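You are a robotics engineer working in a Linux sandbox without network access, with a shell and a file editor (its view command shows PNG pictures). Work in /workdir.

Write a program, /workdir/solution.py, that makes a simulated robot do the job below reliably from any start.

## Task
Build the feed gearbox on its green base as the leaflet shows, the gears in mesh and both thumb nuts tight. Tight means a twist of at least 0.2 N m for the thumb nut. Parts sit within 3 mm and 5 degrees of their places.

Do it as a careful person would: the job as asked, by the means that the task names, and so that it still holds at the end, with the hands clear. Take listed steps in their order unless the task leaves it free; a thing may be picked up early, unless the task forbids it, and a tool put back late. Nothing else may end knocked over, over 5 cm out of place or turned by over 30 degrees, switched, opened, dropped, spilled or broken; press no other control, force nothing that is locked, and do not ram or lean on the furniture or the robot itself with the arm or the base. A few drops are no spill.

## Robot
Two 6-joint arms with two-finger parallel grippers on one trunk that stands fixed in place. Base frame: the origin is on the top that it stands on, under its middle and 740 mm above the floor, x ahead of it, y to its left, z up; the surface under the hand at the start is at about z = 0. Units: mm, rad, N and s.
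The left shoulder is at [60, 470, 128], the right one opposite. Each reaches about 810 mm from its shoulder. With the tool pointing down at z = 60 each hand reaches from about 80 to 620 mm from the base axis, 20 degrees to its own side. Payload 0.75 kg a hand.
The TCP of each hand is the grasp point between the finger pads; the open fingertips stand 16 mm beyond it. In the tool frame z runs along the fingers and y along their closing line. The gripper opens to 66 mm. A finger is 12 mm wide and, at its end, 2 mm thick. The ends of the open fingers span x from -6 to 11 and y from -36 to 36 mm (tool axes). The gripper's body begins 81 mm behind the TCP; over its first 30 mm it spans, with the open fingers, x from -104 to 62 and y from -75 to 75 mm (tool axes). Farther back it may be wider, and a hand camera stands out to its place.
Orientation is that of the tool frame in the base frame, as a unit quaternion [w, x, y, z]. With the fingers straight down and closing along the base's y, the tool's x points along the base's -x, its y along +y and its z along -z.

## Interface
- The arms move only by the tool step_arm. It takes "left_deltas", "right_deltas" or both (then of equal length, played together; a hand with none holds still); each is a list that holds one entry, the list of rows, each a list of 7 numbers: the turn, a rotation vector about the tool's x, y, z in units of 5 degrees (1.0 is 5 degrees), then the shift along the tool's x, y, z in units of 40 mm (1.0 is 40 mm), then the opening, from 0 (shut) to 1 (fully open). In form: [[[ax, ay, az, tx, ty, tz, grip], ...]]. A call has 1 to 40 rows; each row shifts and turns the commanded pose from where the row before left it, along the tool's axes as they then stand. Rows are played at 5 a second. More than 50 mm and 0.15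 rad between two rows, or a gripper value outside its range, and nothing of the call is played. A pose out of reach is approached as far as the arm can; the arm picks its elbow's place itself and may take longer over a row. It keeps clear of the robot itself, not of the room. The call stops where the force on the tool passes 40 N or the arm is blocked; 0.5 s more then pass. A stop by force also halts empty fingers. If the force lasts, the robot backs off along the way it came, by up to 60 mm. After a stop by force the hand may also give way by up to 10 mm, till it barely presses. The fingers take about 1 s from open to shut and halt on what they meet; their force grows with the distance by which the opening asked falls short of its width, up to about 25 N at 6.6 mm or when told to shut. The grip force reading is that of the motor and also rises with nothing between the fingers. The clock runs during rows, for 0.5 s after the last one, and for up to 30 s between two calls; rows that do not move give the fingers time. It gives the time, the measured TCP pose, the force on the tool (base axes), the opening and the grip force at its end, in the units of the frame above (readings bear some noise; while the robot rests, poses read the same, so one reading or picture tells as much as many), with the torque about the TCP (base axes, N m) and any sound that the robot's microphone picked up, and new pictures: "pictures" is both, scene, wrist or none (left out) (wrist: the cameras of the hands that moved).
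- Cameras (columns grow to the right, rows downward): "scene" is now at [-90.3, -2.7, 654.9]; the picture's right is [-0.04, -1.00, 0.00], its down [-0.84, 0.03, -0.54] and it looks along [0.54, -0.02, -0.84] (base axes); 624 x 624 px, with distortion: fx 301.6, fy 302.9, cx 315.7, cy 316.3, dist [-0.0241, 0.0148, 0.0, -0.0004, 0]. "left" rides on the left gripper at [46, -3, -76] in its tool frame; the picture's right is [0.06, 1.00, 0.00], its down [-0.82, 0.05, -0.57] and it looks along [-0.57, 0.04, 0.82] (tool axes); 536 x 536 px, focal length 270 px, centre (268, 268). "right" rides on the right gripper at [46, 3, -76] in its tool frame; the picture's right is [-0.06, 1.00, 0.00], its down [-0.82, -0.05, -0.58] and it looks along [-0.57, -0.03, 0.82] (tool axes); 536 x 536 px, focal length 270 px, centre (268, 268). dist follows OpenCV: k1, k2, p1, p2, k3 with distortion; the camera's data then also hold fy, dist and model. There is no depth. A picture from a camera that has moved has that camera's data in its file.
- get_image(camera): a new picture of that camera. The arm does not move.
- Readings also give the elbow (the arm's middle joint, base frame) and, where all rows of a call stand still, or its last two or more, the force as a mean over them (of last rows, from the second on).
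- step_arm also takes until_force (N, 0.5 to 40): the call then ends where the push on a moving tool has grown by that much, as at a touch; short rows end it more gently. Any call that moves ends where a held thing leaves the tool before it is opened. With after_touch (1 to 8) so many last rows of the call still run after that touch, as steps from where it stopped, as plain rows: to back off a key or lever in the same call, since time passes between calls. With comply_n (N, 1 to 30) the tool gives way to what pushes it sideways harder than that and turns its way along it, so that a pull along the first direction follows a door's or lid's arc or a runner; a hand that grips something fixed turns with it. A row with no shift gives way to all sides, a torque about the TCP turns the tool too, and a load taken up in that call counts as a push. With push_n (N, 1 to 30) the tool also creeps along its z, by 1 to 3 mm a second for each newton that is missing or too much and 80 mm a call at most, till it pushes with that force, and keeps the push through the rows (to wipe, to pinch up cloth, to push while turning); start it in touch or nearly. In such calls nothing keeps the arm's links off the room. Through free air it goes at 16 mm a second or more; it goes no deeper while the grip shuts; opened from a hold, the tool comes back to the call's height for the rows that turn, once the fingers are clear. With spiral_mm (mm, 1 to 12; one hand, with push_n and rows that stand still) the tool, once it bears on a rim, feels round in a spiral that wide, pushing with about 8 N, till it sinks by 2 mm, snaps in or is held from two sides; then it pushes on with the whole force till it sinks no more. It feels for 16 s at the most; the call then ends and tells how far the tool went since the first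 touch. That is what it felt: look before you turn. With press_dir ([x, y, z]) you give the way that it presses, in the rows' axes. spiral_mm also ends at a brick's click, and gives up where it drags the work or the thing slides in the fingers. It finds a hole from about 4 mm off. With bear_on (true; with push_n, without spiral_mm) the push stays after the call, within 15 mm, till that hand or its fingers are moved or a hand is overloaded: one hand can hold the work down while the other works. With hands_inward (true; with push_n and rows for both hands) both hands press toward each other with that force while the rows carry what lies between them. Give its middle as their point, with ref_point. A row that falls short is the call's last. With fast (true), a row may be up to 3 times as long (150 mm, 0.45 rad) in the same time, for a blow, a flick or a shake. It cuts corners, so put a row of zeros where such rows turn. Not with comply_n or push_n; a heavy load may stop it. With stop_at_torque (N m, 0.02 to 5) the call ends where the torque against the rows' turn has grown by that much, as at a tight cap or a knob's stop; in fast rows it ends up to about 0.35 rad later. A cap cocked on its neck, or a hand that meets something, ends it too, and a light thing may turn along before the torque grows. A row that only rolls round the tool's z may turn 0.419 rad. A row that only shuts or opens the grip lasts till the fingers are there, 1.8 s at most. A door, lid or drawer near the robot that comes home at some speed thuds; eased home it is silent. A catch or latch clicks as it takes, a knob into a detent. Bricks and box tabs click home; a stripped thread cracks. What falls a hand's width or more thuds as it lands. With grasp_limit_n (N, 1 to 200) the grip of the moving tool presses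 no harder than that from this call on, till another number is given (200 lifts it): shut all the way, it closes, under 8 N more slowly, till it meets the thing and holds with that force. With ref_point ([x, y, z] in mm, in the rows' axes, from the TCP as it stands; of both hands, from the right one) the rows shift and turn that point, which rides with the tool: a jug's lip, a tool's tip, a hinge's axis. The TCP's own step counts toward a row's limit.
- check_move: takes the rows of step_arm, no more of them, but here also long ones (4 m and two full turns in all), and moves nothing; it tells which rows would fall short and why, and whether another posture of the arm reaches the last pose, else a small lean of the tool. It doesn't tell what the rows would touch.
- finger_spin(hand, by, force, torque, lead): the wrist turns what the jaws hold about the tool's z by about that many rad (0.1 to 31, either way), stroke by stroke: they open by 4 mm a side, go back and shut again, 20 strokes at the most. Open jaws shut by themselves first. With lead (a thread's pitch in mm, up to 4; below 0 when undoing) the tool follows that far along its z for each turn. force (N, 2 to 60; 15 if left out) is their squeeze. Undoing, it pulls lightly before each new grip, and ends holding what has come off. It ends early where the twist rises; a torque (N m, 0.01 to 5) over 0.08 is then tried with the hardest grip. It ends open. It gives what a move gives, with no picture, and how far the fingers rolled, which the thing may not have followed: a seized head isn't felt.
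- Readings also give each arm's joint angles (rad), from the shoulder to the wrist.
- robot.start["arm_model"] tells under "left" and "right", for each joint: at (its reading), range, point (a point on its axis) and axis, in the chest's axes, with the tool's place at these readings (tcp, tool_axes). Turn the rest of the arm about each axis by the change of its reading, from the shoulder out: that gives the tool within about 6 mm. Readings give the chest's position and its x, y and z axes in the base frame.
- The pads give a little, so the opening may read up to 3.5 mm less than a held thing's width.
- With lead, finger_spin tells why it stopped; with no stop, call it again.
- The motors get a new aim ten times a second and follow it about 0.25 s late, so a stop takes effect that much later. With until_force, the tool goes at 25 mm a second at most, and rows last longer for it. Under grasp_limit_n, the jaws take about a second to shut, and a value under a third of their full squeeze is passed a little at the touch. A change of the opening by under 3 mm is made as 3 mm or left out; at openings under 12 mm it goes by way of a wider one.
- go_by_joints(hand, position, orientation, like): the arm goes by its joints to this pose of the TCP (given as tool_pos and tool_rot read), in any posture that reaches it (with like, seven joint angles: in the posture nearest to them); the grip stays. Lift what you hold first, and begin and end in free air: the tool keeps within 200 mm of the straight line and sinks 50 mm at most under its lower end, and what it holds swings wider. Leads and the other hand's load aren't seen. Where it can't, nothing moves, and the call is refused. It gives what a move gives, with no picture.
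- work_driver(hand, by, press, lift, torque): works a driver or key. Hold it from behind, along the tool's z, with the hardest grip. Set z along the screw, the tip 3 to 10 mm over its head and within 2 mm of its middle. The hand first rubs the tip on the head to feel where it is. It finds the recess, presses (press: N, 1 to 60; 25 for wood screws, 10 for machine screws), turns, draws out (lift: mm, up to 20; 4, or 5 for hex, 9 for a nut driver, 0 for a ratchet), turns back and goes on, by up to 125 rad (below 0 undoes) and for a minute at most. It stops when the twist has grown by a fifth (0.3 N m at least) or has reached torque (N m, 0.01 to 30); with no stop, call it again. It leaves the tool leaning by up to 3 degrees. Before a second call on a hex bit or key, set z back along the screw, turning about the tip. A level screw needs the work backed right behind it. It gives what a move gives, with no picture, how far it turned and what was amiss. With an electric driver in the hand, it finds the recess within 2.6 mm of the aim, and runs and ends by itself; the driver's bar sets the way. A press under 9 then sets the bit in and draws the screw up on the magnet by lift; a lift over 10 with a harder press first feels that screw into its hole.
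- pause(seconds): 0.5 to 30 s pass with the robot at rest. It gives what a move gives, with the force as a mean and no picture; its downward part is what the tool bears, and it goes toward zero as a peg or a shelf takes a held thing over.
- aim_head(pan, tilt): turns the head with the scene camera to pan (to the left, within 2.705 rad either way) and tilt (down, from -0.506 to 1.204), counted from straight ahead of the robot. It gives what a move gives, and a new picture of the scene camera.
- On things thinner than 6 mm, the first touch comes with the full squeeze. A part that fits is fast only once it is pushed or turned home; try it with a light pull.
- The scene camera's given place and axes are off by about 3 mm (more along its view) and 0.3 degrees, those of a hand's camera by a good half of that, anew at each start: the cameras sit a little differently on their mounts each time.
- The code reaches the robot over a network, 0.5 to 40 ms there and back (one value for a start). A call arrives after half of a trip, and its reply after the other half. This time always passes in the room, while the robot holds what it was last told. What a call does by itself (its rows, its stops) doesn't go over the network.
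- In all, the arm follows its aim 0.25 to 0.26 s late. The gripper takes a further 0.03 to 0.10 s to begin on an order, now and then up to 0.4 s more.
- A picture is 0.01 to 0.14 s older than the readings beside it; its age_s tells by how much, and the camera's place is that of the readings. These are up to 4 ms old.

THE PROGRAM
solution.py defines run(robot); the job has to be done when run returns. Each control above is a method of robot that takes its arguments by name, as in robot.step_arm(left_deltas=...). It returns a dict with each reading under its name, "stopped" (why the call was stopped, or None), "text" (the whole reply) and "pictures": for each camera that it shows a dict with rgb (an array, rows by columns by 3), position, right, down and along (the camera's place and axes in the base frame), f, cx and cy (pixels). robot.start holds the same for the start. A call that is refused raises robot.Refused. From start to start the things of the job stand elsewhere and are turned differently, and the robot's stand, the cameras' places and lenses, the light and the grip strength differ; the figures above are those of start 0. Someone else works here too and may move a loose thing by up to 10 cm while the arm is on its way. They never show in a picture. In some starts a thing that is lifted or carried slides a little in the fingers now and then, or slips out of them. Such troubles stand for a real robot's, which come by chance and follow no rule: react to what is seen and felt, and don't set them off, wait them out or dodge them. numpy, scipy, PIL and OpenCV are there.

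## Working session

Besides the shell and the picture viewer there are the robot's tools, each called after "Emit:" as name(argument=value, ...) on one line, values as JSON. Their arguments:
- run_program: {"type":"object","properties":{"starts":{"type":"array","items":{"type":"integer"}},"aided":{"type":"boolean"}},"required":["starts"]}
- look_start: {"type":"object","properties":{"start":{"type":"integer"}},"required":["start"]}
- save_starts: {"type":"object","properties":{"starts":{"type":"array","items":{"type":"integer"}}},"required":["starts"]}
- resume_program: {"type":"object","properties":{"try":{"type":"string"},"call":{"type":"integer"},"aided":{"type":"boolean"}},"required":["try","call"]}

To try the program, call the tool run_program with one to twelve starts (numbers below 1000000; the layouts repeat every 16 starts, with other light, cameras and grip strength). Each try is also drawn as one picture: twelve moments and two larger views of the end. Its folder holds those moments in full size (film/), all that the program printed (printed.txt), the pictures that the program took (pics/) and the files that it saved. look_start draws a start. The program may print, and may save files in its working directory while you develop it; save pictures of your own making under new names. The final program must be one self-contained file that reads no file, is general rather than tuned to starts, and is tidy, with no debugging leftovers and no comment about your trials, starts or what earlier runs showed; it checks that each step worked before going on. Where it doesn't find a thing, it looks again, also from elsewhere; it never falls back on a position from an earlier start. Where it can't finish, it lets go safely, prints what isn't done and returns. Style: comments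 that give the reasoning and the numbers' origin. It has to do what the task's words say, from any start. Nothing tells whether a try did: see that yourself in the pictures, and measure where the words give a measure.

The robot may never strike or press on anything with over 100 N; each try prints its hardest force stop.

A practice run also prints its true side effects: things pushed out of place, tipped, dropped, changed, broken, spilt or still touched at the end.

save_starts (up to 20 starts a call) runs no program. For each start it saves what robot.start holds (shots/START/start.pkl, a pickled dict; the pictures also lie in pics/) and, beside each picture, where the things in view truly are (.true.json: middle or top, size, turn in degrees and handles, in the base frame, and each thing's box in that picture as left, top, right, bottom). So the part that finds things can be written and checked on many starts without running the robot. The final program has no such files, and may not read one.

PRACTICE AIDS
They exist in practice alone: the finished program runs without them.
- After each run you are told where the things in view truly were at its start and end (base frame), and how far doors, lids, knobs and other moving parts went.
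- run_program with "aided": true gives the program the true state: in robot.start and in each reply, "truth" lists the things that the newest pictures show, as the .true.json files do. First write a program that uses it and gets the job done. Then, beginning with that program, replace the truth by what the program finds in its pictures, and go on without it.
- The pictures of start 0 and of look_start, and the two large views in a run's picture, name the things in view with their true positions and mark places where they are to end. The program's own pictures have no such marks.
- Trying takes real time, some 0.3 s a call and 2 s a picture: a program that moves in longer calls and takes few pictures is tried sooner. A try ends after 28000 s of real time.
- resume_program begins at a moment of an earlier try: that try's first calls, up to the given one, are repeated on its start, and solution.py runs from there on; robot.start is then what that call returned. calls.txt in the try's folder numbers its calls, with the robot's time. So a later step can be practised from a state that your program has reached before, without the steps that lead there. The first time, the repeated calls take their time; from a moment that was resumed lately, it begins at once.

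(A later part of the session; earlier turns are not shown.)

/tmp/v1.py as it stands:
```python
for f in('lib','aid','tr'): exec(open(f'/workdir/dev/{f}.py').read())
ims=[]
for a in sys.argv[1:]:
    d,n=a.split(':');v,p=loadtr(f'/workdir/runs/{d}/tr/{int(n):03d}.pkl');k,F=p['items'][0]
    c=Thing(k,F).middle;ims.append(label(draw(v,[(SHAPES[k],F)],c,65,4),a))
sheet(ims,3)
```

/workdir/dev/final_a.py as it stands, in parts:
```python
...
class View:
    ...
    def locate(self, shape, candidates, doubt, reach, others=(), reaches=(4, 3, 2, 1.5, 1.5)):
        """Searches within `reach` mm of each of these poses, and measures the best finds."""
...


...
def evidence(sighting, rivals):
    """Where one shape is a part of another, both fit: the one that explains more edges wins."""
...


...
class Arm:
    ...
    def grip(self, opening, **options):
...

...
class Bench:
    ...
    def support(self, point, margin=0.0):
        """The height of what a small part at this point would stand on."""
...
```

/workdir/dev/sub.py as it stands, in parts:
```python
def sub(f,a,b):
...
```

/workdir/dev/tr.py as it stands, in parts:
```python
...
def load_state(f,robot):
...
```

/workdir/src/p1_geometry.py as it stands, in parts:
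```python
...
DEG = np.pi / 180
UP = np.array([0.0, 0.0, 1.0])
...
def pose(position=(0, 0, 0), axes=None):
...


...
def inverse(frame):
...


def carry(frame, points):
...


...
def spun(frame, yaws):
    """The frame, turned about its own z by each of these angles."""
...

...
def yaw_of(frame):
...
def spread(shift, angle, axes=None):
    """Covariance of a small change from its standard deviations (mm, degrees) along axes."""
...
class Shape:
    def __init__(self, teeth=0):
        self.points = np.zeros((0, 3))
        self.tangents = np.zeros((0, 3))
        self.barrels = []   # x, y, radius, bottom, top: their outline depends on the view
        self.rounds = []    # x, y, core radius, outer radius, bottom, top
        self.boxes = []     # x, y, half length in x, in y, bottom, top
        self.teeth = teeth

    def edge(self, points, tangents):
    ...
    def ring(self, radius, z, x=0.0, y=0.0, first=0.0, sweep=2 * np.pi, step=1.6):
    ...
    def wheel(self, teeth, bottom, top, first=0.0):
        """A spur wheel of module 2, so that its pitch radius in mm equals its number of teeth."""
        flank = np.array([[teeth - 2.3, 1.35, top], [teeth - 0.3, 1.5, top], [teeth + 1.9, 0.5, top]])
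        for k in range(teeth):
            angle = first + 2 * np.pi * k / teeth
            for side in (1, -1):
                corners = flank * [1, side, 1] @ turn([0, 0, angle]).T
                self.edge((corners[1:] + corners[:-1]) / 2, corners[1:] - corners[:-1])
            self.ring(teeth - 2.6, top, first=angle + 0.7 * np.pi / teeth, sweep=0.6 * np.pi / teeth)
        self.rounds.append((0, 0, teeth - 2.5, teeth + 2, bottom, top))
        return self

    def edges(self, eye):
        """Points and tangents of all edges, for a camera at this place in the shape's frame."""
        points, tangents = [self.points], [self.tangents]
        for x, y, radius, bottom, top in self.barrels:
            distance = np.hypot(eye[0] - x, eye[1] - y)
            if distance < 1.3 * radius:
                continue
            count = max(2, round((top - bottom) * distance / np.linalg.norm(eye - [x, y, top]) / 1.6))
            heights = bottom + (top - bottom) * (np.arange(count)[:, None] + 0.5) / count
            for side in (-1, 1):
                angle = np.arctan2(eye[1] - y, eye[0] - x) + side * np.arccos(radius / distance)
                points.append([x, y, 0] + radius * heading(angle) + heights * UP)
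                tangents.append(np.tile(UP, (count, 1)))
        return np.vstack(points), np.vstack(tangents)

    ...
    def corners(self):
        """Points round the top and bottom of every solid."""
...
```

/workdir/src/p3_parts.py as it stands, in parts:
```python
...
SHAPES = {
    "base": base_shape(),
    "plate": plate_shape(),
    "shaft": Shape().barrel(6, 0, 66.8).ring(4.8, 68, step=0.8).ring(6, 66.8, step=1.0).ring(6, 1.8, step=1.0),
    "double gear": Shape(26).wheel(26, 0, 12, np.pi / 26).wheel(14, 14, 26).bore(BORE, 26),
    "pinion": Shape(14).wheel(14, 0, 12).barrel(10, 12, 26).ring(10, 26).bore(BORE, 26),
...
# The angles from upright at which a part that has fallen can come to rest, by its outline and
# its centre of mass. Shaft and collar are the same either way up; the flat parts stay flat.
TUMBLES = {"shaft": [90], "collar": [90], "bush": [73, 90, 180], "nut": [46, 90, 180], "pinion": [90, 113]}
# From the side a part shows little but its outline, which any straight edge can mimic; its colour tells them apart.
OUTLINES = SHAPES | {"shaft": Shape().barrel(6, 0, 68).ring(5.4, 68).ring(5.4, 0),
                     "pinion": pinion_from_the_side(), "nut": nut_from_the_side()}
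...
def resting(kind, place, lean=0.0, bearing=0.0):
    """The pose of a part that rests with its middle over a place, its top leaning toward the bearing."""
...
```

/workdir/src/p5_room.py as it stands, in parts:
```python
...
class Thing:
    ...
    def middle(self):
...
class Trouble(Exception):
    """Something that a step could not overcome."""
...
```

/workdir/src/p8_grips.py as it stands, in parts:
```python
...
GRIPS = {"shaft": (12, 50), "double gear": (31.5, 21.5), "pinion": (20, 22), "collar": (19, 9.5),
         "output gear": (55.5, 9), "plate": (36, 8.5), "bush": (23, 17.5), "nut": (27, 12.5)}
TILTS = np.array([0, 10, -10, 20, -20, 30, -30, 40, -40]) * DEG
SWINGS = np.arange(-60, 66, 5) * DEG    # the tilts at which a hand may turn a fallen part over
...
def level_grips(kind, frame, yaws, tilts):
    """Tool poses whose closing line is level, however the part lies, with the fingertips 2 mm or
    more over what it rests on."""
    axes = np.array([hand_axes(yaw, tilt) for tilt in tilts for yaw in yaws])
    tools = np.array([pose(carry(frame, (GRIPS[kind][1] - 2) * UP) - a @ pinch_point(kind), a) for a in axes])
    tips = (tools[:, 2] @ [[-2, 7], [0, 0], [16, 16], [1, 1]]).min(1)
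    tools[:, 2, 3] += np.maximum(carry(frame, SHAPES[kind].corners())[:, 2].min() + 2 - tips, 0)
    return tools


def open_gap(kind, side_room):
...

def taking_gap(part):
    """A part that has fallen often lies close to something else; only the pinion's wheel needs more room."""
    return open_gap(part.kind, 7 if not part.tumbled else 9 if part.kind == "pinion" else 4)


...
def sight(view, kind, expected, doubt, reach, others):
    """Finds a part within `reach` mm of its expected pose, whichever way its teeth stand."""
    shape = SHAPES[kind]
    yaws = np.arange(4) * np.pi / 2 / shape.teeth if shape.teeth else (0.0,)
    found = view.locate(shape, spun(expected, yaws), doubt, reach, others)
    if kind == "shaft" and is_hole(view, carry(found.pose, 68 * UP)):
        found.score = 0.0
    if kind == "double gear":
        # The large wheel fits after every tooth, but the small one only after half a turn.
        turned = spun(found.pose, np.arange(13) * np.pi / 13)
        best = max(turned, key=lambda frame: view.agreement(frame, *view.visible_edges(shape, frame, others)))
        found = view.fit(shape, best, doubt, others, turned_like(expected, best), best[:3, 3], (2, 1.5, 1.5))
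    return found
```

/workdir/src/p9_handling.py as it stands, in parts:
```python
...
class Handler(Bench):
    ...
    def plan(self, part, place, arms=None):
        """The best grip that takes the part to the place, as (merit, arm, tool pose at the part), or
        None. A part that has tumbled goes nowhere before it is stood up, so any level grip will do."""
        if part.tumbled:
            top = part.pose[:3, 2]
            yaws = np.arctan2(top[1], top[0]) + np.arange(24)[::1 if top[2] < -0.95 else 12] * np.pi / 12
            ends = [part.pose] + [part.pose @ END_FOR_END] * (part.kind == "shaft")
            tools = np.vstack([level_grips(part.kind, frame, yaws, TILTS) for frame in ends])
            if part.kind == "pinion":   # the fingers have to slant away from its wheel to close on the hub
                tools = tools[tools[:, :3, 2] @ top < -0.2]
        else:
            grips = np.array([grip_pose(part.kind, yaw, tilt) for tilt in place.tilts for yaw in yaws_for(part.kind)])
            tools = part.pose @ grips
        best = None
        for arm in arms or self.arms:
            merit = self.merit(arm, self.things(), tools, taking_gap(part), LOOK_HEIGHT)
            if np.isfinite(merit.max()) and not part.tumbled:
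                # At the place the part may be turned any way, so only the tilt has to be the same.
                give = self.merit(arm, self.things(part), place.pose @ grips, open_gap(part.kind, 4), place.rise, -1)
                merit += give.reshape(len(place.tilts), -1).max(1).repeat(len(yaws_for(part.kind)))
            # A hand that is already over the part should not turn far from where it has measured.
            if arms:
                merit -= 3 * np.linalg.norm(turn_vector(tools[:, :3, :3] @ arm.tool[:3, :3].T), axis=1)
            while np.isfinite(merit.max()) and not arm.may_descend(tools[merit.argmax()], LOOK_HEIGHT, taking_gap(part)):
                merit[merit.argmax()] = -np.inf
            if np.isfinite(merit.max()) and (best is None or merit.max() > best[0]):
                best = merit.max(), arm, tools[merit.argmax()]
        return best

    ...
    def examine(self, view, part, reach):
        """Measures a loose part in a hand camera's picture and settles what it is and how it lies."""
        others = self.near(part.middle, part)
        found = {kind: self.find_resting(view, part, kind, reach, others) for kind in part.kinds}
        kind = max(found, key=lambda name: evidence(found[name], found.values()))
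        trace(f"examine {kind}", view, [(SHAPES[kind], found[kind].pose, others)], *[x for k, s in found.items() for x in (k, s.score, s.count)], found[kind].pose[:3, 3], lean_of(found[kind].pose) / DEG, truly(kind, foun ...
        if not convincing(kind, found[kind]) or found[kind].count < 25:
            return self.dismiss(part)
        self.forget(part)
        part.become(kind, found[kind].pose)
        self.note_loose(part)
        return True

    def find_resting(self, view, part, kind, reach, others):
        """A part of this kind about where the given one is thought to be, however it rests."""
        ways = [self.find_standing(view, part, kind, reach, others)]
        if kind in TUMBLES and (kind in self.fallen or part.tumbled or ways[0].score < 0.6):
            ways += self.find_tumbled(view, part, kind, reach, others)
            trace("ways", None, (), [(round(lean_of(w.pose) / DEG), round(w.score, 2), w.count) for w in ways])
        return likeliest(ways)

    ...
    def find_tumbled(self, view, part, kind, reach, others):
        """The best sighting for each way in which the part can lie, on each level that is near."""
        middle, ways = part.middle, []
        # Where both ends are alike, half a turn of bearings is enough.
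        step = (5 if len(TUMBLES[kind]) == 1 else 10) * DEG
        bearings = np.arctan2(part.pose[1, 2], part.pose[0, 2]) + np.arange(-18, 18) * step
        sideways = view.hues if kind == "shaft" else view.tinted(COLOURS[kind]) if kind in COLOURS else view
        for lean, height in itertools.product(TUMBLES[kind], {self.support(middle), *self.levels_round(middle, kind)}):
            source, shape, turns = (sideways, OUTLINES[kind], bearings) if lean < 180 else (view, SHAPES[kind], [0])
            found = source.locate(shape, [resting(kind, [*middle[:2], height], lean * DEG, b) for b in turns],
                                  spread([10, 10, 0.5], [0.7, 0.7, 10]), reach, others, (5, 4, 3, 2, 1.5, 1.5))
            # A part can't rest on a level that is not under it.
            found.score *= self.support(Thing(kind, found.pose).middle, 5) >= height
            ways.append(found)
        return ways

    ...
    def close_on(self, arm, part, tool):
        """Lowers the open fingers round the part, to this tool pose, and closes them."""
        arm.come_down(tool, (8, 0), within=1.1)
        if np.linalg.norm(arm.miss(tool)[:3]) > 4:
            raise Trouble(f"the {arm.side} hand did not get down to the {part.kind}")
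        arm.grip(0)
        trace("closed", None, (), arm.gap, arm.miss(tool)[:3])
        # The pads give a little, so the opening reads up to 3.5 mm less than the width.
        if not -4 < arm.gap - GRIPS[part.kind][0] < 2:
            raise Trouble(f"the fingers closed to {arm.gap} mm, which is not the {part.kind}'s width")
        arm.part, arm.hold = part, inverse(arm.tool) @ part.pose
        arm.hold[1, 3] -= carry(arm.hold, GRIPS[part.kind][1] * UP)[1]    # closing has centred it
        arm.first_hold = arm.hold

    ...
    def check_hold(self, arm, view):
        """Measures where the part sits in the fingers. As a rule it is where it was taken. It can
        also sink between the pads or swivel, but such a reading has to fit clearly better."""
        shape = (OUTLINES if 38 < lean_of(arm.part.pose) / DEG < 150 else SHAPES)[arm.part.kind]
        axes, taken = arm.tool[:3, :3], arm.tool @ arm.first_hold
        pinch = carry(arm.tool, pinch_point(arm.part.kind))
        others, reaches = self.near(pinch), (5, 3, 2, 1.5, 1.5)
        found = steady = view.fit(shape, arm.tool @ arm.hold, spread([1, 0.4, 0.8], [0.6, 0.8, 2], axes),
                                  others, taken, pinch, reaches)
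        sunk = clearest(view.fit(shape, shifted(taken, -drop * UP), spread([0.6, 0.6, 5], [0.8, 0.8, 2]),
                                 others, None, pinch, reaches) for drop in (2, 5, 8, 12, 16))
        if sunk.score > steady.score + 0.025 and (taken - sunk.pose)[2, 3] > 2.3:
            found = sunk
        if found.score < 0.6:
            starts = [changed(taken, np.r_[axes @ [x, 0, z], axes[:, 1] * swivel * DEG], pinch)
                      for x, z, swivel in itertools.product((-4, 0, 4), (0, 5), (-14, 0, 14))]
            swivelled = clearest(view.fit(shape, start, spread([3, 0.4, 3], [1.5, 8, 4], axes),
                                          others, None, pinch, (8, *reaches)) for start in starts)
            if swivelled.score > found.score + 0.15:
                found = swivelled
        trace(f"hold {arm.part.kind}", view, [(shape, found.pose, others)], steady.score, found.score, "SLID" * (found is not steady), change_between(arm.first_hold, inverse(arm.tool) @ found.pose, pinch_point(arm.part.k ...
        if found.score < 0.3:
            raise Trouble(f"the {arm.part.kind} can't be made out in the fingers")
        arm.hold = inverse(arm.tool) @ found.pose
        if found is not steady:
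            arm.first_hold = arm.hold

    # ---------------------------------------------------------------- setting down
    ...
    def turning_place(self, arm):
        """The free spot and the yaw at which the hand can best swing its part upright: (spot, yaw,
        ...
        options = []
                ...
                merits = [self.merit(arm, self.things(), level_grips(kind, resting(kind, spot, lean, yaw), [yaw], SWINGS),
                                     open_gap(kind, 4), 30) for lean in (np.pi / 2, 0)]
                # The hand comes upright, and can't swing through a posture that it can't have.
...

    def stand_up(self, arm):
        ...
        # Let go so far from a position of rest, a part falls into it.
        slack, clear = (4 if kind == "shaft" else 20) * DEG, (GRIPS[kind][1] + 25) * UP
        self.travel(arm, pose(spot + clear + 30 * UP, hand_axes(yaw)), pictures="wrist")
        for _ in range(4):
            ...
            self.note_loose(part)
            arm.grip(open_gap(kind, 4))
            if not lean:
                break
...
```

View /workdir/runs/043_start1007/film.png

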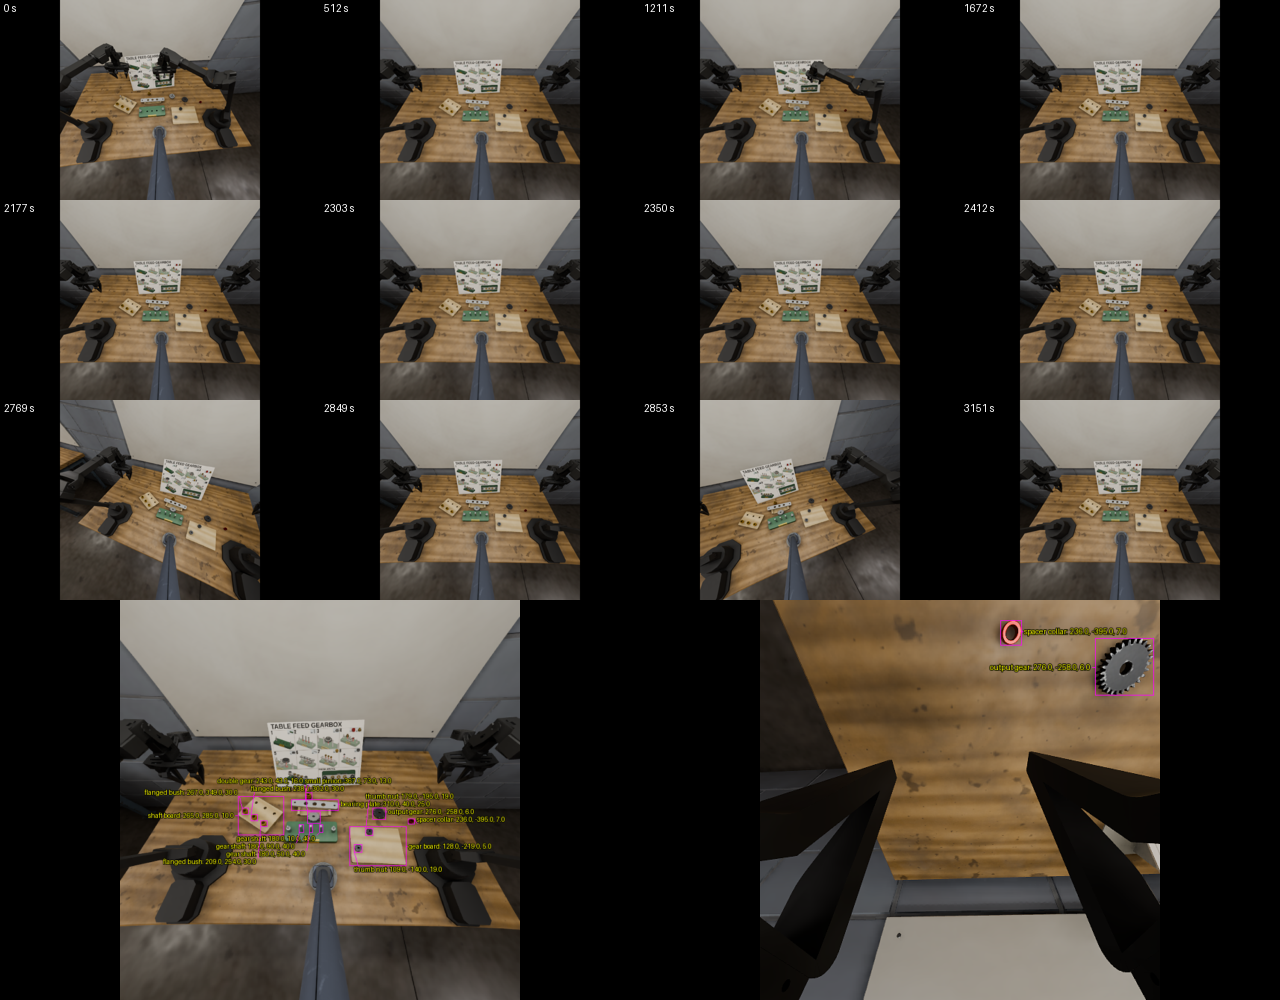

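```bash
cd /workdir; python3 /tmp/v1.py 043_start1007:60 043_start1007:74 043_start1007:79; cat dev/drop.py
```

```text
for f in('lib','aid','tr'): exec(open(f'/workdir/dev/{f}.py').read())
CHANCE=0.85
class Dropper(Builder):
    def bring(self,arm,place,yaws):
        if place.base and not getattr(place,'tested',False):
            place.tested=True
            if self.rng.random()<CHANCE and place.kind not in SKIP:
                yaw=self.best_yaw(arm,place,yaws)
                tool=shifted(place.pose@upright([0,0,0],yaw)@inverse(arm.hold),place.rise*UP)
                path=route(arm,self.things(),arm.angles_for(tool)[0])
                d=np.linalg.norm(arm.true_tool(path)[:,:3,3]-arm.tool[:3,3],axis=1)
                k=int((d<self.rng.uniform(10,90)).sum())
                if k: arm.follow(path[:k],rest=0)
                if TILT: 
                    T=arm.tool;arm.follow(arm.line(pose(T[:3,3]+10*UP,T[:3,:3]@turn([0,self.rng.choice([-1,1])*self.rng.uniform(10,30)*DEG,0]))))
                trace('DROP',None,(),place.kind,arm.tool[:3,3])
                part=arm.part;arm.part=None;arm.grip(open_gap(place.kind,3));arm.part=part;arm.grip(0)
        return super().bring(arm,place,yaws)
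SKIP=('double gear','output gear','plate','shaft');TILT=True
def run(robot):
    robot=Spy(robot);b=Dropper(robot);b.rng=np.random.default_rng(int(abs(robot.start['left_tool_pos'][0])*10))
    try: b.prepare();b.build();trace("DONE");b.withdraw()
    except Exception:
        import traceback;trace('EXC',None,(),traceback.format_exc()[-700:])
```

View /tmp/m.png

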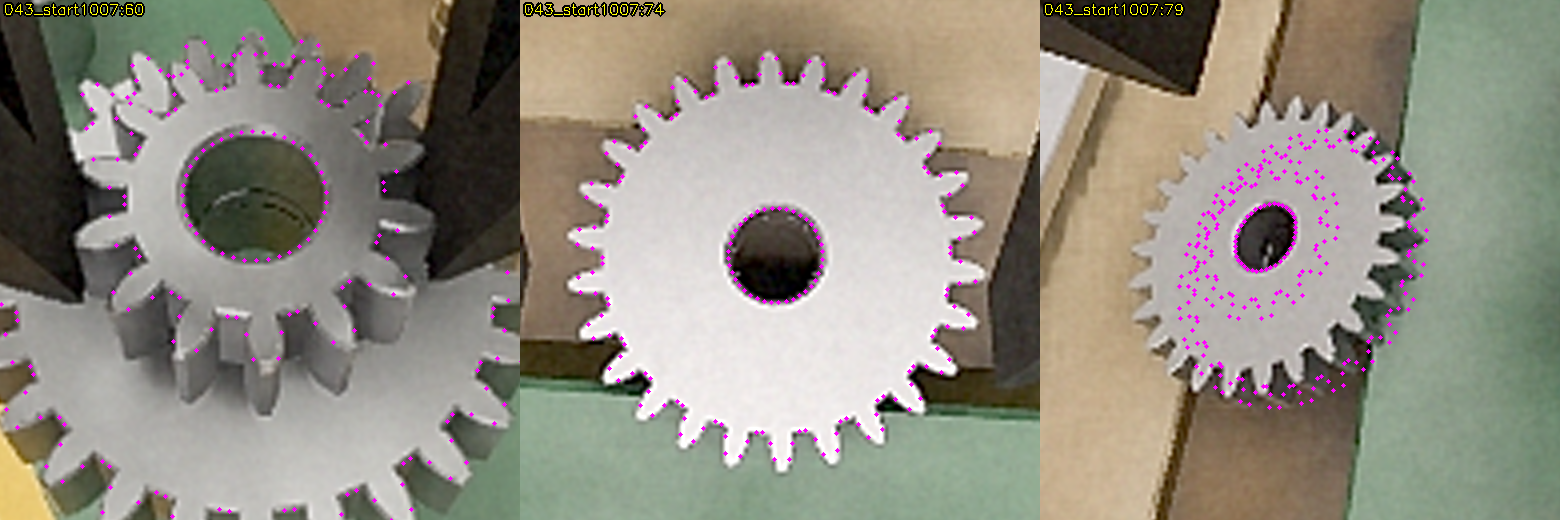

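```bash
cd /workdir; for d in runs/0{19,20,21,22,23,24,25,26,27,29,41,43}_*; do [ -f $d/trace.txt ] || continue; grep -q DROP $d/trace.txt && continue; grep -a -n "slipped out" $d/trace.txt | cut -d: -f1 | while read n; do echo "== $d"; sed -n "$((n-5)),$((n+1))p" $d/trace.txt | grep -a "hold\|closed\|SHORT\|TROUBLE\|suspects\|above\|sink" | sed 's/  */ /g' | cut -c1-150; done; done 2>/dev/null | head -120
```

```text
== runs/021_start33
032 c46 closed 10.80 [-0.01 -0.25 -0. ]
033 c47 TROUBLE the shaft slipped out of the fingers
== runs/021_start34
200 c248 closed 26.90 [-0.48 -0.68 1.82]
201 c249 hold nut 0.64 0.64 [-0.3 -0.04 0.97 -0.08 0.18 0.53] 26.90 T[-7, -5, -1] tilt 1
202 c250 TROUBLE the nut slipped out of the fingers
== runs/021_start37
030 c42 closed 10.70 [ 0.02 -0.71 1.15]
031 c43 TROUBLE the shaft slipped out of the fingers
== runs/021_start45
261 c361 closed 26.60 [-0.07 -0.28 0.55]
262 c362 hold nut 0.75 0.75 [-0.15 -0.16 0.13 0.26 -0.3 0. ] 26.60 T[3, 5, -1] tilt 0
263 c363 TROUBLE the nut slipped out of the fingers
== runs/026_start50
021 c94 hold shaft 0.72 0.72 [ 0.58 -0.03 0.14 -0. -1.19 -0.1 ] 10.70 T[6, 7, -3] tilt 87
025 c106 closed 10.70 [-0.02 2.06 -2.18]
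026 c107 TROUBLE it slipped out of the fingers
027 c111 suspects [[416, 325, 5], [284, 199, 0], [467, 324, 0], [435, 324, 0], [473, 331, 0]]
== runs/029_start57
178 c237 closed 22.50 [ 0.21 -0.43 0.83]
179 c238 TROUBLE it slipped out of the fingers
180 c242 suspects [[109, 336, 20], [109, 334, 20]]
== runs/029_start59
038 c52 closed 10.90 [-0.92 -0.21 -0.71]
039 c53 TROUBLE it slipped out of the fingers
040 c57 suspects [[260, 268, 3], [208, 337, 20], [258, 267, 20]]
== runs/029_start59
208 c258 closed 22.70 [0.68 0.42 0.48]
209 c259 TROUBLE it slipped out of the fingers
210 c263 suspects [[208, 338, 20], [209, 339, 20]]
== runs/029_start65
058 c77 closed 30.90 [-0.31 0.28 0.48]
059 c78 TROUBLE it slipped out of the fingers
060 c82 suspects [[90, -239, 1], [63, -232, 0], [91, -238, 0]]
== runs/043_start1000
078 c107 closed 19.10 [0.05 0.28 0.33]
079 c108 SHORT right [56. 56. 55. 55. 55. 55. 54. 54.] [ 1.73 -0.34 2.41 0.04 1.03 -0.08] [ 1.73 -0.33 2.42 0.04 1.03 -0.08] [ 15. -244. 90.] clock: 2
080 c108 TROUBLE it slipped out of the fingers
081 c112 suspects [[22, -248, 0], [21, -246, 0]]
== runs/043_start1004
061 c82 closed 31.00 [0.25 0.37 1.1 ]
062 c83 SHORT right [29. 29. 29. 29. 29. 28. 28. 28.] [ 0.56 -0.28 2.41 -0.14 1.33 -0.21] [ 0.57 -0.26 2.42 -0.14 1.33 -0.21] [ 217. -404. 86.] clock:
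063 c83 TROUBLE it slipped out of the fingers
064 c87 suspects [[202, -408, 0], [168, -392, 0], [204, -404, 0]]
== runs/043_start1007
058 c77 closed 31.10 [-0.47 -0.38 -0.02]
059 c78 hold double gear 0.74 0.74 [ 0.07 -0.17 0.14 -0.37 -0.86 -0.02] 31.10 
060 c79 hold double gear 0.78 0.78 [ 0.17 -0.19 3.69 0.13 -0.62 0.03] 31.10 
062 c80 SHORT right [360. 358. 358.] [1.29 0.63 0.91 0.1 1.57 0.13] [1.29 0.67 0.91 0.1 1.58 0.12] [187. 45. 145.] clock: 217.5
063 c80 TROUBLE it slipped out of the fingers
064 c84 suspects [[316, -149, -1], [318, -61, 0], [278, -63, 0], [330, 135, 0], [274, 55, 20], [180, 47, 22]]
== runs/043_start1010
206 c256 closed 26.20 [ 0.07 -0.06 -0.34]
207 c257 hold nut 0.66 0.66 [-0.71 -0.06 0.83 -0.04 -0.38 0.02] 26.20 
208 c258 SHORT left [111. 113. 116. 120. 118. 115. 112. 110. 109. 108. 108. 109. 111. 114. 117. 121. 126. 132. 138. 140. 140.] [ 1.03 -0.07 2. 0. 1.15
209 c258 TROUBLE it slipped out of the fingers
210 c262 suspects [[127, 200, 0], [144, 138, 0], [200, 191, 22]]
== runs/043_start1010
224 c274 closed 26.20 [0.22 0.61 0.63]
225 c275 SHORT left [179. 179. 179. 179. 178. 178. 178. 178.] [ 1.33 0.07 2.01 0.01 1. -0.14] [ 1.34 0.09 2.04 0.02 0.99 -0.13] [143. 125. 78.] clock:
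226 c275 TROUBLE it slipped out of the fingers
227 c279 suspects [[145, 139, 16], [145, 137, 0]]
```

```bash
cd /workdir; sed -n 172,215p runs/043_start1008/trace.txt | sed 's/  */ /g' | cut -c1-130; echo; sed -n 19,30p runs/043_start1006/trace.txt | sed 's/  */ /g' | cut -c1-130; sed -n 41,62p runs/043_start1006/trace.txt | sed 's/  */ /g' | cut -c1-130;  sed -n 161,175p runs/043_start1006/trace.txt | sed 's/  */ /g' | cut -c1-130
```

```text
172 c214 survey [('bush', [202, 388])]
173 c215 examine bush bush 0.94 97 [203.84 391.02 19.26] 0.77 
174 c216 examine bush bush 0.94 85 [204.07 390.76 19.23] 0.02 
175 c219 closed 22.30 [ 0.69 -0.08 0.47]
176 c220 hold bush 0.84 0.84 [-0.09 0.43 -0.34 0.07 -0.04 0.29] 22.30 
177 c221 hold bush 0.89 0.89 [ 1.04 -0.12 -1.74 0.02 0.14 0.15] 22.30 
178 c221 register 0.89 125 [-0.01 -0.65 0.84 -0.02 -0.03 -0.14]
179 c222 hold bush 0.90 0.90 [ 1.12 -0.09 -1.7 -0.01 0.21 -0.07] 22.30 
180 c222 register 0.86 115 [-0.48 0.26 -0.94 -0.03 0.22 -0.05]
181 c225 above [-0.48 -0.92 27.47] 0.16 [ 0.5 -1.1 -0.9]
182 c226 sink 17 r1.6 [ 0.49 -0.57 16.38] 0.09 [0.5 2.3 1.4]
183 c227 sink 12 r0.0 [ 0.94 -0.32 12.77] 0.08 [ 0.4 -0.5 1.5]
184 c228 sink 2 r1.0 [ 0.8 -0.17 3.95] 0.35 [-0.1 -1. 4.7]
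185 c229 sink -4 r0.0 [ 0.8 -0.27 3.95] 0.35 [ 0.7 -5.5 14.1]
186 c229 HIGH 
187 c230 sink -6 r1.3 [ 0.86 -0.16 3.73] 0.49 [-0.7 2.3 13.6]
188 c232 register 0.85 119 [ 0.24 -0.3 1.02 0. -0.11 0.13]
189 c232 released 0.81 85 [0.52 0.1 8.37] 
190 c232 AGAIN 
191 c238 closed 22.30 [0.39 0.16 0.78]
192 c239 sink 12 r0.0 [-0.59 -0.07 11.59] 0.16 [-0.3 -1.3 -3.4]
193 c240 sink 2 r1.0 [ 1.19 -0.19 7.84] 0.52 [ 0.2 0.6 12.9]
194 c241 sink -3 r0.0 [ 1.27 -0.24 7.84] 0.87 [-0.3 4.4 19. ]
195 c241 LEDGE 
196 c242 sink 12 r0.0 [ 0.34 0.15 12.77] 0.21 [ 0.2 0.9 -2.9]
197 c243 sink 2 r1.5 [ 0.74 -0.1 7.58] 0.43 [ 0.6 -0.2 11.9]
198 c244 sink -3 r0.0 [0.87 0.08 7.59] 0.91 [-0.2 3.1 17.3]
199 c244 LEDGE 
200 c245 sink 12 r0.0 [ 0.3 -0.46 13.36] 0.11 [ 0.3 0.3 -2.8]
201 c246 sink 2 r2.5 [ 1.17 -0.54 7.76] 0.47 [ 0.5 -0.3 12.7]
202 c247 sink -3 r0.0 [ 1.22 -0.51 7.65] 0.98 [ 0.9 2.8 16.9]
203 c247 LEDGE 
204 c249 register 0.81 105 [ 0.21 0.22 -0.13 0.2 0.05 0.18]
205 c249 released 0.90 72 [0.16 0.1 0.79] 
206 c251 survey [('nut', [373, -122]), ('nut', [309, -218])]
207 c252 ways [(0, 0.17, 129), (90, 0.07, 105)]
208 c252 examine nut nut 0.77 112 shaft 0.17 129 [ 377.77 -121.97 1.13] 0.54 
209 c253 examine nut nut 0.75 112 [ 377.82 -122.24 0.96] 0.61 
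210 c256 closed 26.90 [0.09 0.83 0.71]
211 c257 hold nut 0.72 0.72 [-0.06 -0.16 0.06 -0.1 -0.42 0.05] 26.90 
212 c258 hold nut 0.76 0.76 [-0.04 -0.13 0.03 0.02 -0.34 0.05] 26.90 
213 c260 set aside [300.33 -24.78 1.07] [300. -25. 0.] 0.00 0.16
214 c264 survey [('nut', [300, -24]), ('nut', [309, -218])]
215 c265 examine nut nut 0.78 112 [298.93 -27.52 0.65] 1.17 

019 c27 register 0.96 156 [-0.05 0.45 0.63 -0.19 0.2 0.11]
020 c28 hold shaft 0.77 0.77 [ 0.26 0.02 -0.05 -0.07 0.7 0.16] 10.80 
021 c28 register 0.96 154 [ 0.08 -0.16 -0.16 0.09 -0.14 -0.02]
022 c34 above [-0.66 -0.78 18.76] 0.23 [-2.2 10. -2.4]
023 c35 sink 8 r1.6 [ 5. 0.43 16.12] 1.21 [ 2.4 -3.5 5.9]
024 c35 MISSED 
025 c36 sink 31 r0.0 [ 1.35 -0.27 31.22] 0.46 [ 1.2 -3.3 -3.1]
026 c37 hold shaft 0.82 0.82 [ 0.17 -0.03 -0.28 0.01 1.54 0.01] 10.80 
027 c37 register 0.96 168 [-0.2 -0.06 0.24 0.01 0.03 0.02]
028 c38 hold shaft 0.78 0.78 [ 0.26 -0. -0.3 -0.04 1.79 0.12] 10.80 
029 c38 register 0.96 151 [ 0.14 0.3 -0.28 -0.06 -0.01 -0.07]
030 c44 above [ 2.06 1.1 20.43] 0.53 [-0.3 2.2 -1.4]
041 c58 register 0.93 196 [ 0.28 -0.26 0.12 0.18 -0.03 -0.03]
042 c59 hold shaft 0.71 0.71 [ 0.38 -0.03 0.09 0.79 0.96 -0.13] 10.80 
043 c59 register 0.93 194 [-0.08 -0.07 -0.1 -0.09 0.08 -0.01]
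044 c64 above [-0.51 -0.3 18.75] 0.24 [-0.1 -2.8 -2.4]
045 c65 sink 8 r1.6 [ 5.1 3.61 16.16] 1.36 [-0.1 1.5 6.9]
046 c65 MISSED 
047 c66 sink 31 r0.0 [ 1.21 2.04 31.89] 0.39 [-0.7 0.7 -3.5]
048 c67 hold shaft 0.81 0.81 [ 0.44 -0.03 -0.18 0.55 2.45 -0.2 ] 10.80 
049 c67 register 0.93 210 [-0.09 -0.03 0.14 0.05 0.03 -0.01]
050 c69 hold shaft 0.74 0.74 [ 0.58 0.03 -0.41 0.47 2.42 -0.15] 10.80 
051 c69 register 0.91 195 [ 0.09 -0.18 -0.19 -0.07 0.01 -0.1 ]
052 c75 above [ 0.51 -1.05 19.54] 0.20 [ 3.8 -13.6 0.4]
053 c76 sink 8 r2.2 [ 1.97 2.19 16.57] 0.64 [-3. 8.6 3.1]
054 c76 MISSED 
055 c77 sink 31 r0.0 [ 0.22 0.78 33.44] 0.05 [-0.2 -0.2 -3.5]
056 c78 hold shaft 0.79 0.79 [ 0.42 -0.02 -0.3 0.39 2.52 -0.16] 10.80 
057 c78 register 0.93 206 [-0.04 0.29 0.02 0.13 -0.08 0.01]
058 c81 hold shaft 0.78 0.78 [ 0.58 -0. -0.52 0.38 2.48 -0.14] 10.80 
059 c81 register 0.93 191 [0.02 0.05 0.16 0.01 0.06 0.01]
060 c87 above [-1.85 0.43 18.52] 0.42 [ 1.9 -5.3 -1.4]
061 c88 sink 8 r2.8 [1.65 0.33 8.98] 0.36 [0.7 0.2 1. ]
062 c89 sink -4 r0.0 [1.67 0.25 3.38] 0.36 [ 1.1 -0.9 12.4]
161 c216 released 0.83 196 [ 0.41 -0.38 -0.95] 
162 c218 survey [('bush', [134, 112]), ('bush', [137, 168]), ('bush', [141, 224])]
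163 c219 examine bush bush 0.88 124 [134.3 114.12 21.46] 1.30 
164 c220 examine bush bush 0.87 127 [134.48 114.54 21.23] 1.65 
165 c223 closed 22.20 [1.61 3.14 4.5 ]
166 c224 hold bush 0.82 0.82 [ 0.02 -0.17 -0.57 0.05 -0.82 0.13] 22.20 
167 c224 TROUBLE the hand can't set it down in this grip
168 c228 hold bush 0.82 0.82 [-0.28 -0.31 0.38 0.2 -0.66 0.11] 22.20 
169 c230 set aside [124.9 -96.58 -0.82] [ 125. -100. 0.] 0.00 9.41
170 c233 register 0.88 140 [0.25 0.04 0.08 0.04 0.06 0.05]
171 c233 released 0.26 49 [ 0.26 0.19 -0.27] 
172 c235 survey [('bush', [124, -96]), ('bush', [137, 168]), ('bush', [141, 224])]
173 c236 examine bush bush 0.94 112 [124.44 -97.37 0.91] 0.55 
174 c237 examine bush bush 0.87 120 [124.44 -97.34 0.75] 0.10 
175 c240 closed 22.20 [ 0.49 -0.44 0.02]
```

```bash
cd /workdir; for d in runs/043_*; do echo -n "$(basename $d) "; grep -h "nut seen" $d/trace.txt | sed 's/.*nut seen//' | awk -F']' '{print $2}' | awk '$1>0.05{printf "%s ", $1} END{printf " | "}'; grep -h calibrate $d/trace.txt | awk '{printf "%s ", $NF} END{print ""}'; done; python3 - <<'E'
import pickle,glob
for f in('lib','aid','tr'): exec(open(f'/workdir/dev/{f}.py').read())
for s in ('1004','1007'):
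  for c in sorted(glob.glob(f'runs/043_start{s}/ck/*'))[:7]:
    b=load_state(c,None)[0];print(c[-22:],{k:(t.pose[:2,3].round().tolist(),round(yaw_of(t.pose)/DEG)) for k,t in b.large.items() if k in('board','plate','rest')})
E
```

```text
043_start1000 0.32 0.32  | 0.96 0.94 0.94 0.88 0.95 0.95 0.97 0.96 0.97 0.94 0.97 0.90 
043_start1001 0.29 0.33  | 0.95 0.96 0.95 0.92 0.97 0.90 0.92 0.88 0.96 0.92 0.95 0.93 
043_start1002 0.29 0.32  | 0.97 0.92 0.96 0.91 0.93 0.98 0.98 0.95 0.97 0.96 0.94 0.92 
043_start1003 0.32 0.30  | 0.98 0.96 0.96 0.97 0.92 0.94 0.98 0.94 0.97 0.88 0.94 0.90 
043_start1004 0.29 0.30  | 0.99 0.97 0.97 0.97 0.85 0.80 0.96 0.96 0.98 0.90 0.96 0.92 
043_start1005 0.07 0.37 0.31  | 0.92 0.92 0.95 0.89 0.96 0.94 0.96 0.87 0.94 0.94 0.98 0.93 
043_start1006 0.32 0.33  | 0.96 0.90 0.91 0.96 0.95 0.96 0.98 0.93 0.93 0.95 0.95 0.92 
043_start1007  | 0.96 0.91 0.97 0.88 0.93 0.83 0.82 0.83 0.92 0.85 0.95 0.91 
043_start1008 0.33 0.30  | 0.91 0.98 0.83 0.97 0.85 0.84 0.84 0.92 0.95 0.86 0.86 0.94 
043_start1009 0.29 0.32  | 0.97 0.96 0.93 0.93 0.97 0.98 0.97 0.97 0.84 0.95 0.97 0.94 
043_start1010 0.28 0.30  | 0.97 0.91 0.91 0.96 0.96 0.88 0.95 0.85 0.93 0.95 0.94 0.96 
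043_start1011 0.30 0.29  | 0.98 0.97 0.93 0.95 0.88 0.77 0.96 0.94 0.98 0.96 0.96 0.90 
t1004/ck/019_step0.pkl {'plate': ([347.0, 36.0], -116), 'rest': ([347.0, 36.0], -116), 'board': ([308.0, -280.0], -104)}
t1004/ck/035_step1.pkl {'plate': ([347.0, 36.0], -116), 'rest': ([347.0, 36.0], -116), 'board': ([308.0, -280.0], -104)}
t1004/ck/051_step2.pkl {'plate': ([347.0, 36.0], -116), 'rest': ([347.0, 36.0], -116), 'board': ([308.0, -280.0], -104)}
t1004/ck/071_step3.pkl {'plate': ([347.0, 36.0], -116), 'rest': ([347.0, 36.0], -116), 'board': ([308.0, -280.0], -104)}
004/ck/083_trouble.pkl {'plate': ([347.0, 36.0], -116), 'rest': ([347.0, 36.0], -116), 'board': ([308.0, -280.0], -104)}
t1004/ck/114_step4.pkl {'plate': ([347.0, 36.0], -116), 'rest': ([347.0, 36.0], -116), 'board': ([308.0, -280.0], -104)}
t1004/ck/133_step5.pkl {'plate': ([347.0, 36.0], -116), 'rest': ([347.0, 36.0], -116), 'board': ([308.0, -280.0], -104)}
t1007/ck/019_step0.pkl {'plate': ([281.0, 37.0], -91), 'rest': ([281.0, 37.0], -91), 'board': ([123.0, -221.0], -92)}
t1007/ck/034_step1.pkl {'plate': ([281.0, 37.0], -91), 'rest': ([281.0, 37.0], -91), 'board': ([123.0, -221.0], -92)}
t1007/ck/050_step2.pkl {'plate': ([281.0, 37.0], -91), 'rest': ([281.0, 37.0], -91), 'board': ([123.0, -221.0], -92)}
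t1007/ck/070_step3.pkl {'plate': ([281.0, 37.0], -91), 'rest': ([281.0, 37.0], -91), 'board': ([123.0, -221.0], -92)}
007/ck/080_trouble.pkl {'plate': ([281.0, 37.0], -91), 'rest': ([281.0, 37.0], -91), 'board': ([123.0, -221.0], -92)}
007/ck/170_trouble.pkl {'plate': ([306.0, 36.0], -95), 'rest': ([281.0, 37.0], -91), 'board': ([123.0, -221.0], -92)}
007/ck/257_trouble.pkl {'plate': ([306.0, 36.0], -95), 'rest': ([281.0, 37.0], -91), 'board': ([123.0, -221.0], -92)}
```

```bash
cd /workdir; cp -r src /workdir/dev/src_a; cat > /tmp/e.py <<'E'
exec(open('/workdir/dev/sub.py').read())
# shapes: teeth are seen on the face that is turned to the camera
sub('p1_geometry.py','''        self.barrels = []   # x, y, radius, bottom, top: their outline depends on the view
''','''        self.barrels = []   # x, y, radius, bottom, top: their outline depends on the view
        self.faces = []     # edges at z = 0, bottom, top: they show at the end that faces the camera
''')
sub('p1_geometry.py','''        flank = np.array([[teeth - 2.3, 1.35, top], [teeth - 0.3, 1.5, top], [teeth + 1.9, 0.5, top]])
''','''        face, flank = Shape(), np.array([[teeth - 2.3, 1.35, 0], [teeth - 0.3, 1.5, 0], [teeth + 1.9, 0.5, 0]])
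''')
sub('p1_geometry.py','''                self.edge((corners[1:] + corners[:-1]) / 2, corners[1:] - corners[:-1])
            self.ring(teeth - 2.6, top, first=angle + 0.7 * np.pi / teeth, sweep=0.6 * np.pi / teeth)
''','''                face.edge((corners[1:] + corners[:-1]) / 2, corners[1:] - corners[:-1])
            face.ring(teeth - 2.6, 0, first=angle + 0.7 * np.pi / teeth, sweep=0.6 * np.pi / teeth)
        self.faces.append((face, bottom, top))
''')
sub('p1_geometry.py','''        points, tangents = [self.points], [self.tangents]
''','''        points, tangents = [self.points], [self.tangents]
        for face, bottom, top in self.faces:
            points.append(face.points + (top if 2 * eye[2] > bottom + top else bottom) * UP)
            tangents.append(face.tangents)
''')
sub('p1_geometry.py','''    def edges(self, eye):
''','''    def phases(self):
        """Yaws that cover one pitch of the teeth."""
        return np.arange(4) * np.pi / 2 / self.teeth if self.teeth else [0.0]

    def edges(self, eye):
''')
sub('p3_parts.py','''# its centre of mass. Shaft and collar are the same either way up; the flat parts stay flat.
TUMBLES = {"shaft": [90], "collar": [90], "bush": [73, 90, 180], "nut": [46, 90, 180], "pinion": [90, 113]}
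''','''# its centre of mass. Shaft, collar and output gear are the same either way up; the plate stays flat.
TUMBLES = {"shaft": [90], "collar": [90], "output gear": [90], "bush": [73, 90, 180], "nut": [46, 90, 180],
           "pinion": [90, 113, 180], "double gear": [90, 180, 131]}
''')
sub('p5_room.py','''    shape = SHAPES[kind]
    yaws = np.arange(4) * np.pi / 2 / shape.teeth if shape.teeth else (0.0,)
    found = view.locate(shape, spun(expected, yaws), doubt, reach, others)
''','''    shape = SHAPES[kind]
    found = view.locate(shape, spun(expected, shape.phases()), doubt, reach, others)
''') if False else None
sub('p8_grips.py','''    yaws = np.arange(4) * np.pi / 2 / shape.teeth if shape.teeth else (0.0,)
    found = view.locate(shape, spun(expected, yaws), doubt, reach, others)
''','''    found = view.locate(shape, spun(expected, shape.phases()), doubt, reach, others)
''')
sub('p8_grips.py','''TILTS = np.array(''','''# A part that has tumbled is taken where it is widest, so that the fingers can swing round it.
TURNING_GRIPS = {kind: (width, height - 2) for kind, (width, height) in GRIPS.items()} | {
    "pinion": (31.5, 8), "double gear": (55.5, 8)}
TILTS = np.array(''')
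sub('p8_grips.py','carry(frame, (GRIPS[kind][1] - 2) * UP)','carry(frame, TURNING_GRIPS[kind][1] * UP)')
sub('p8_grips.py','''def taking_gap(part):
    """A part that has fallen often lies close to something else; only the pinion's wheel needs more room."""
    return open_gap(part.kind, 7 if not part.tumbled else 9 if part.kind == "pinion" else 4)
''','''def turning_gap(kind):
    """A part that has fallen often lies close to something else, so the fingers open less."""
    return TURNING_GRIPS[kind][0] + 8


def taking_gap(part):
    return turning_gap(part.kind) if part.tumbled else open_gap(part.kind, 7)
''')
sub('p9_handling.py','''np.arange(24)[::1 if top[2] < -0.95 else 12]''','''np.arange(24)[::1 if top[2] < -0.995 else 12]''')
sub('p9_handling.py','''            if part.kind == "pinion":   # the fingers have to slant away from its wheel to close on the hub
                tools = tools[tools[:, :3, 2] @ top < -0.2]
''','')
sub('p9_handling.py','''        kind = max(found, key=lambda name: evidence(found[name], found.values()))
''','''        # From below, the double gear looks just like the output gear, so a part that has fallen is favoured.
        kind = max(found, key=lambda name: evidence(found[name], found.values())
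                   * (1.5 if name == part.kind and name in self.fallen else 1))
''')
sub('p9_handling.py','''        if kind in TUMBLES and (kind in self.fallen or part.tumbled or ways[0].score < 0.6):
''','''        # A small part may have been knocked over unnoticed; a gear only turns over in a fall.
        if kind in TUMBLES and (kind in self.fallen or part.tumbled or (ways[0].score < 0.6 and "gear" not in kind)):
''')
sub('p9_handling.py','''            source, shape, turns = (sideways, OUTLINES[kind], bearings) if lean < 180 else (view, SHAPES[kind], [0])
            found = source.locate(shape, [resting(kind, [*middle[:2], height], lean * DEG, b) for b in turns],
                                  spread([10, 10, 0.5], [0.7, 0.7, 10]), reach, others, (5, 4, 3, 2, 1.5, 1.5))
            # A part can't rest on a level that is not under it.
            found.score *= self.support(Thing(kind, found.pose).middle, 5) >= height
''','''            source, shape, turns = (sideways, OUTLINES[kind], bearings) if lean < 180 else (view, SHAPES[kind], SHAPES[kind].phases())
            # A face full of teeth tells its own height and lean, as when its rim has caught on an edge.
            doubt = spread([10, 10, 2], [4, 4, 10]) if shape.teeth else spread([10, 10, 0.5], [0.7, 0.7, 10])
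            found = source.locate(shape, [resting(kind, [*middle[:2], height], lean * DEG, b) for b in turns],
                                  doubt, reach, others, (5, 4, 3, 2, 1.5, 1.5))
            if shape.teeth:
                found = sight(view, kind, found.pose, doubt, 2, others)
            # A part can't rest on a level that is not under it, nor reach into the one that is.
            centre, lowest = Thing(kind, found.pose).middle, carry(found.pose, shape.corners())[:, 2].min()
            found.score *= self.support(centre, 5) >= height and lowest > self.support(centre, -3) - 4
''')
sub('p9_handling.py','''        # The pads give a little, so the opening reads up to 3.5 mm less than the width.
        if not -4 < arm.gap - GRIPS[part.kind][0] < 2:
''','''        width, height = (TURNING_GRIPS if part.tumbled else GRIPS)[part.kind]
        # The pads give a little, so the opening reads up to 3.5 mm less than the width.
        if not -4 < arm.gap - width < 2:
''')
sub('p9_handling.py','carry(arm.hold, GRIPS[part.kind][1] * UP)[1] ','carry(arm.hold, height * UP)[1] ')
sub('p9_handling.py','''        if found.score < 0.3:
            raise Trouble(f"the {arm.part.kind} can't be made out in the fingers")
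        arm.hold = inverse(arm.tool) @ found.pose
        if found is not steady:
            arm.first_hold = arm.hold
''','''        if found.score > 0.3:
            arm.hold = inverse(arm.tool) @ found.pose
            arm.first_hold = arm.first_hold if found is steady else arm.hold
        elif not arm.part.tumbled:      # to be stood up, a part need not be measured finely
            raise Trouble(f"the {arm.part.kind} can't be made out in the fingers")
''')
sub('p9_handling.py','''                                     open_gap(kind, 4), 30) for lean''','''                                     turning_gap(kind), 30) for lean''')
sub('p9_handling.py','''        slack, clear = (4 if kind == "shaft" else 20) * DEG, (GRIPS[kind][1] + 25) * UP
''','''        slack = (4 if kind in ("shaft", "double gear") else 20) * DEG
        clear = (part.size + 10) * UP       # at this height of the TCP it can swing freely
''')
sub('p9_handling.py','''            arm.grip(open_gap(kind, 4))
            if not lean:''','''            arm.grip(turning_gap(kind))
            if not lean:''')
E
python3 /tmp/e.py; python3 - <<'E'
for f in('lib','aid','tr'): exec(open(f'/workdir/dev/{f}.py').read())
for k in TUMBLES: print(k, Thing(k,np.eye(4)).size+10, GRIPS[k][1]+25, 'reach from pinch', np.linalg.norm(SHAPES[k].corners()-TURNING_GRIPS[k][1]*UP,axis=1).max().round(1))
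E
```

```text
shaft 77.06891977659996 75 reach from pinch 48.4
collar 26.975276139138355 34.5 reach from pinch 12.2
output gear 40.463092423455635 34 reach from pinch 28.9
bush 33.09550822129706 42.5 reach from pinch 17.7
nut 31.739422715426464 37.5 reach from pinch 15.0
pinion 37.85677655436824 47 reach from pinch 20.6
double gear 40.52867504494749 46.5 reach from pinch 29.1
```

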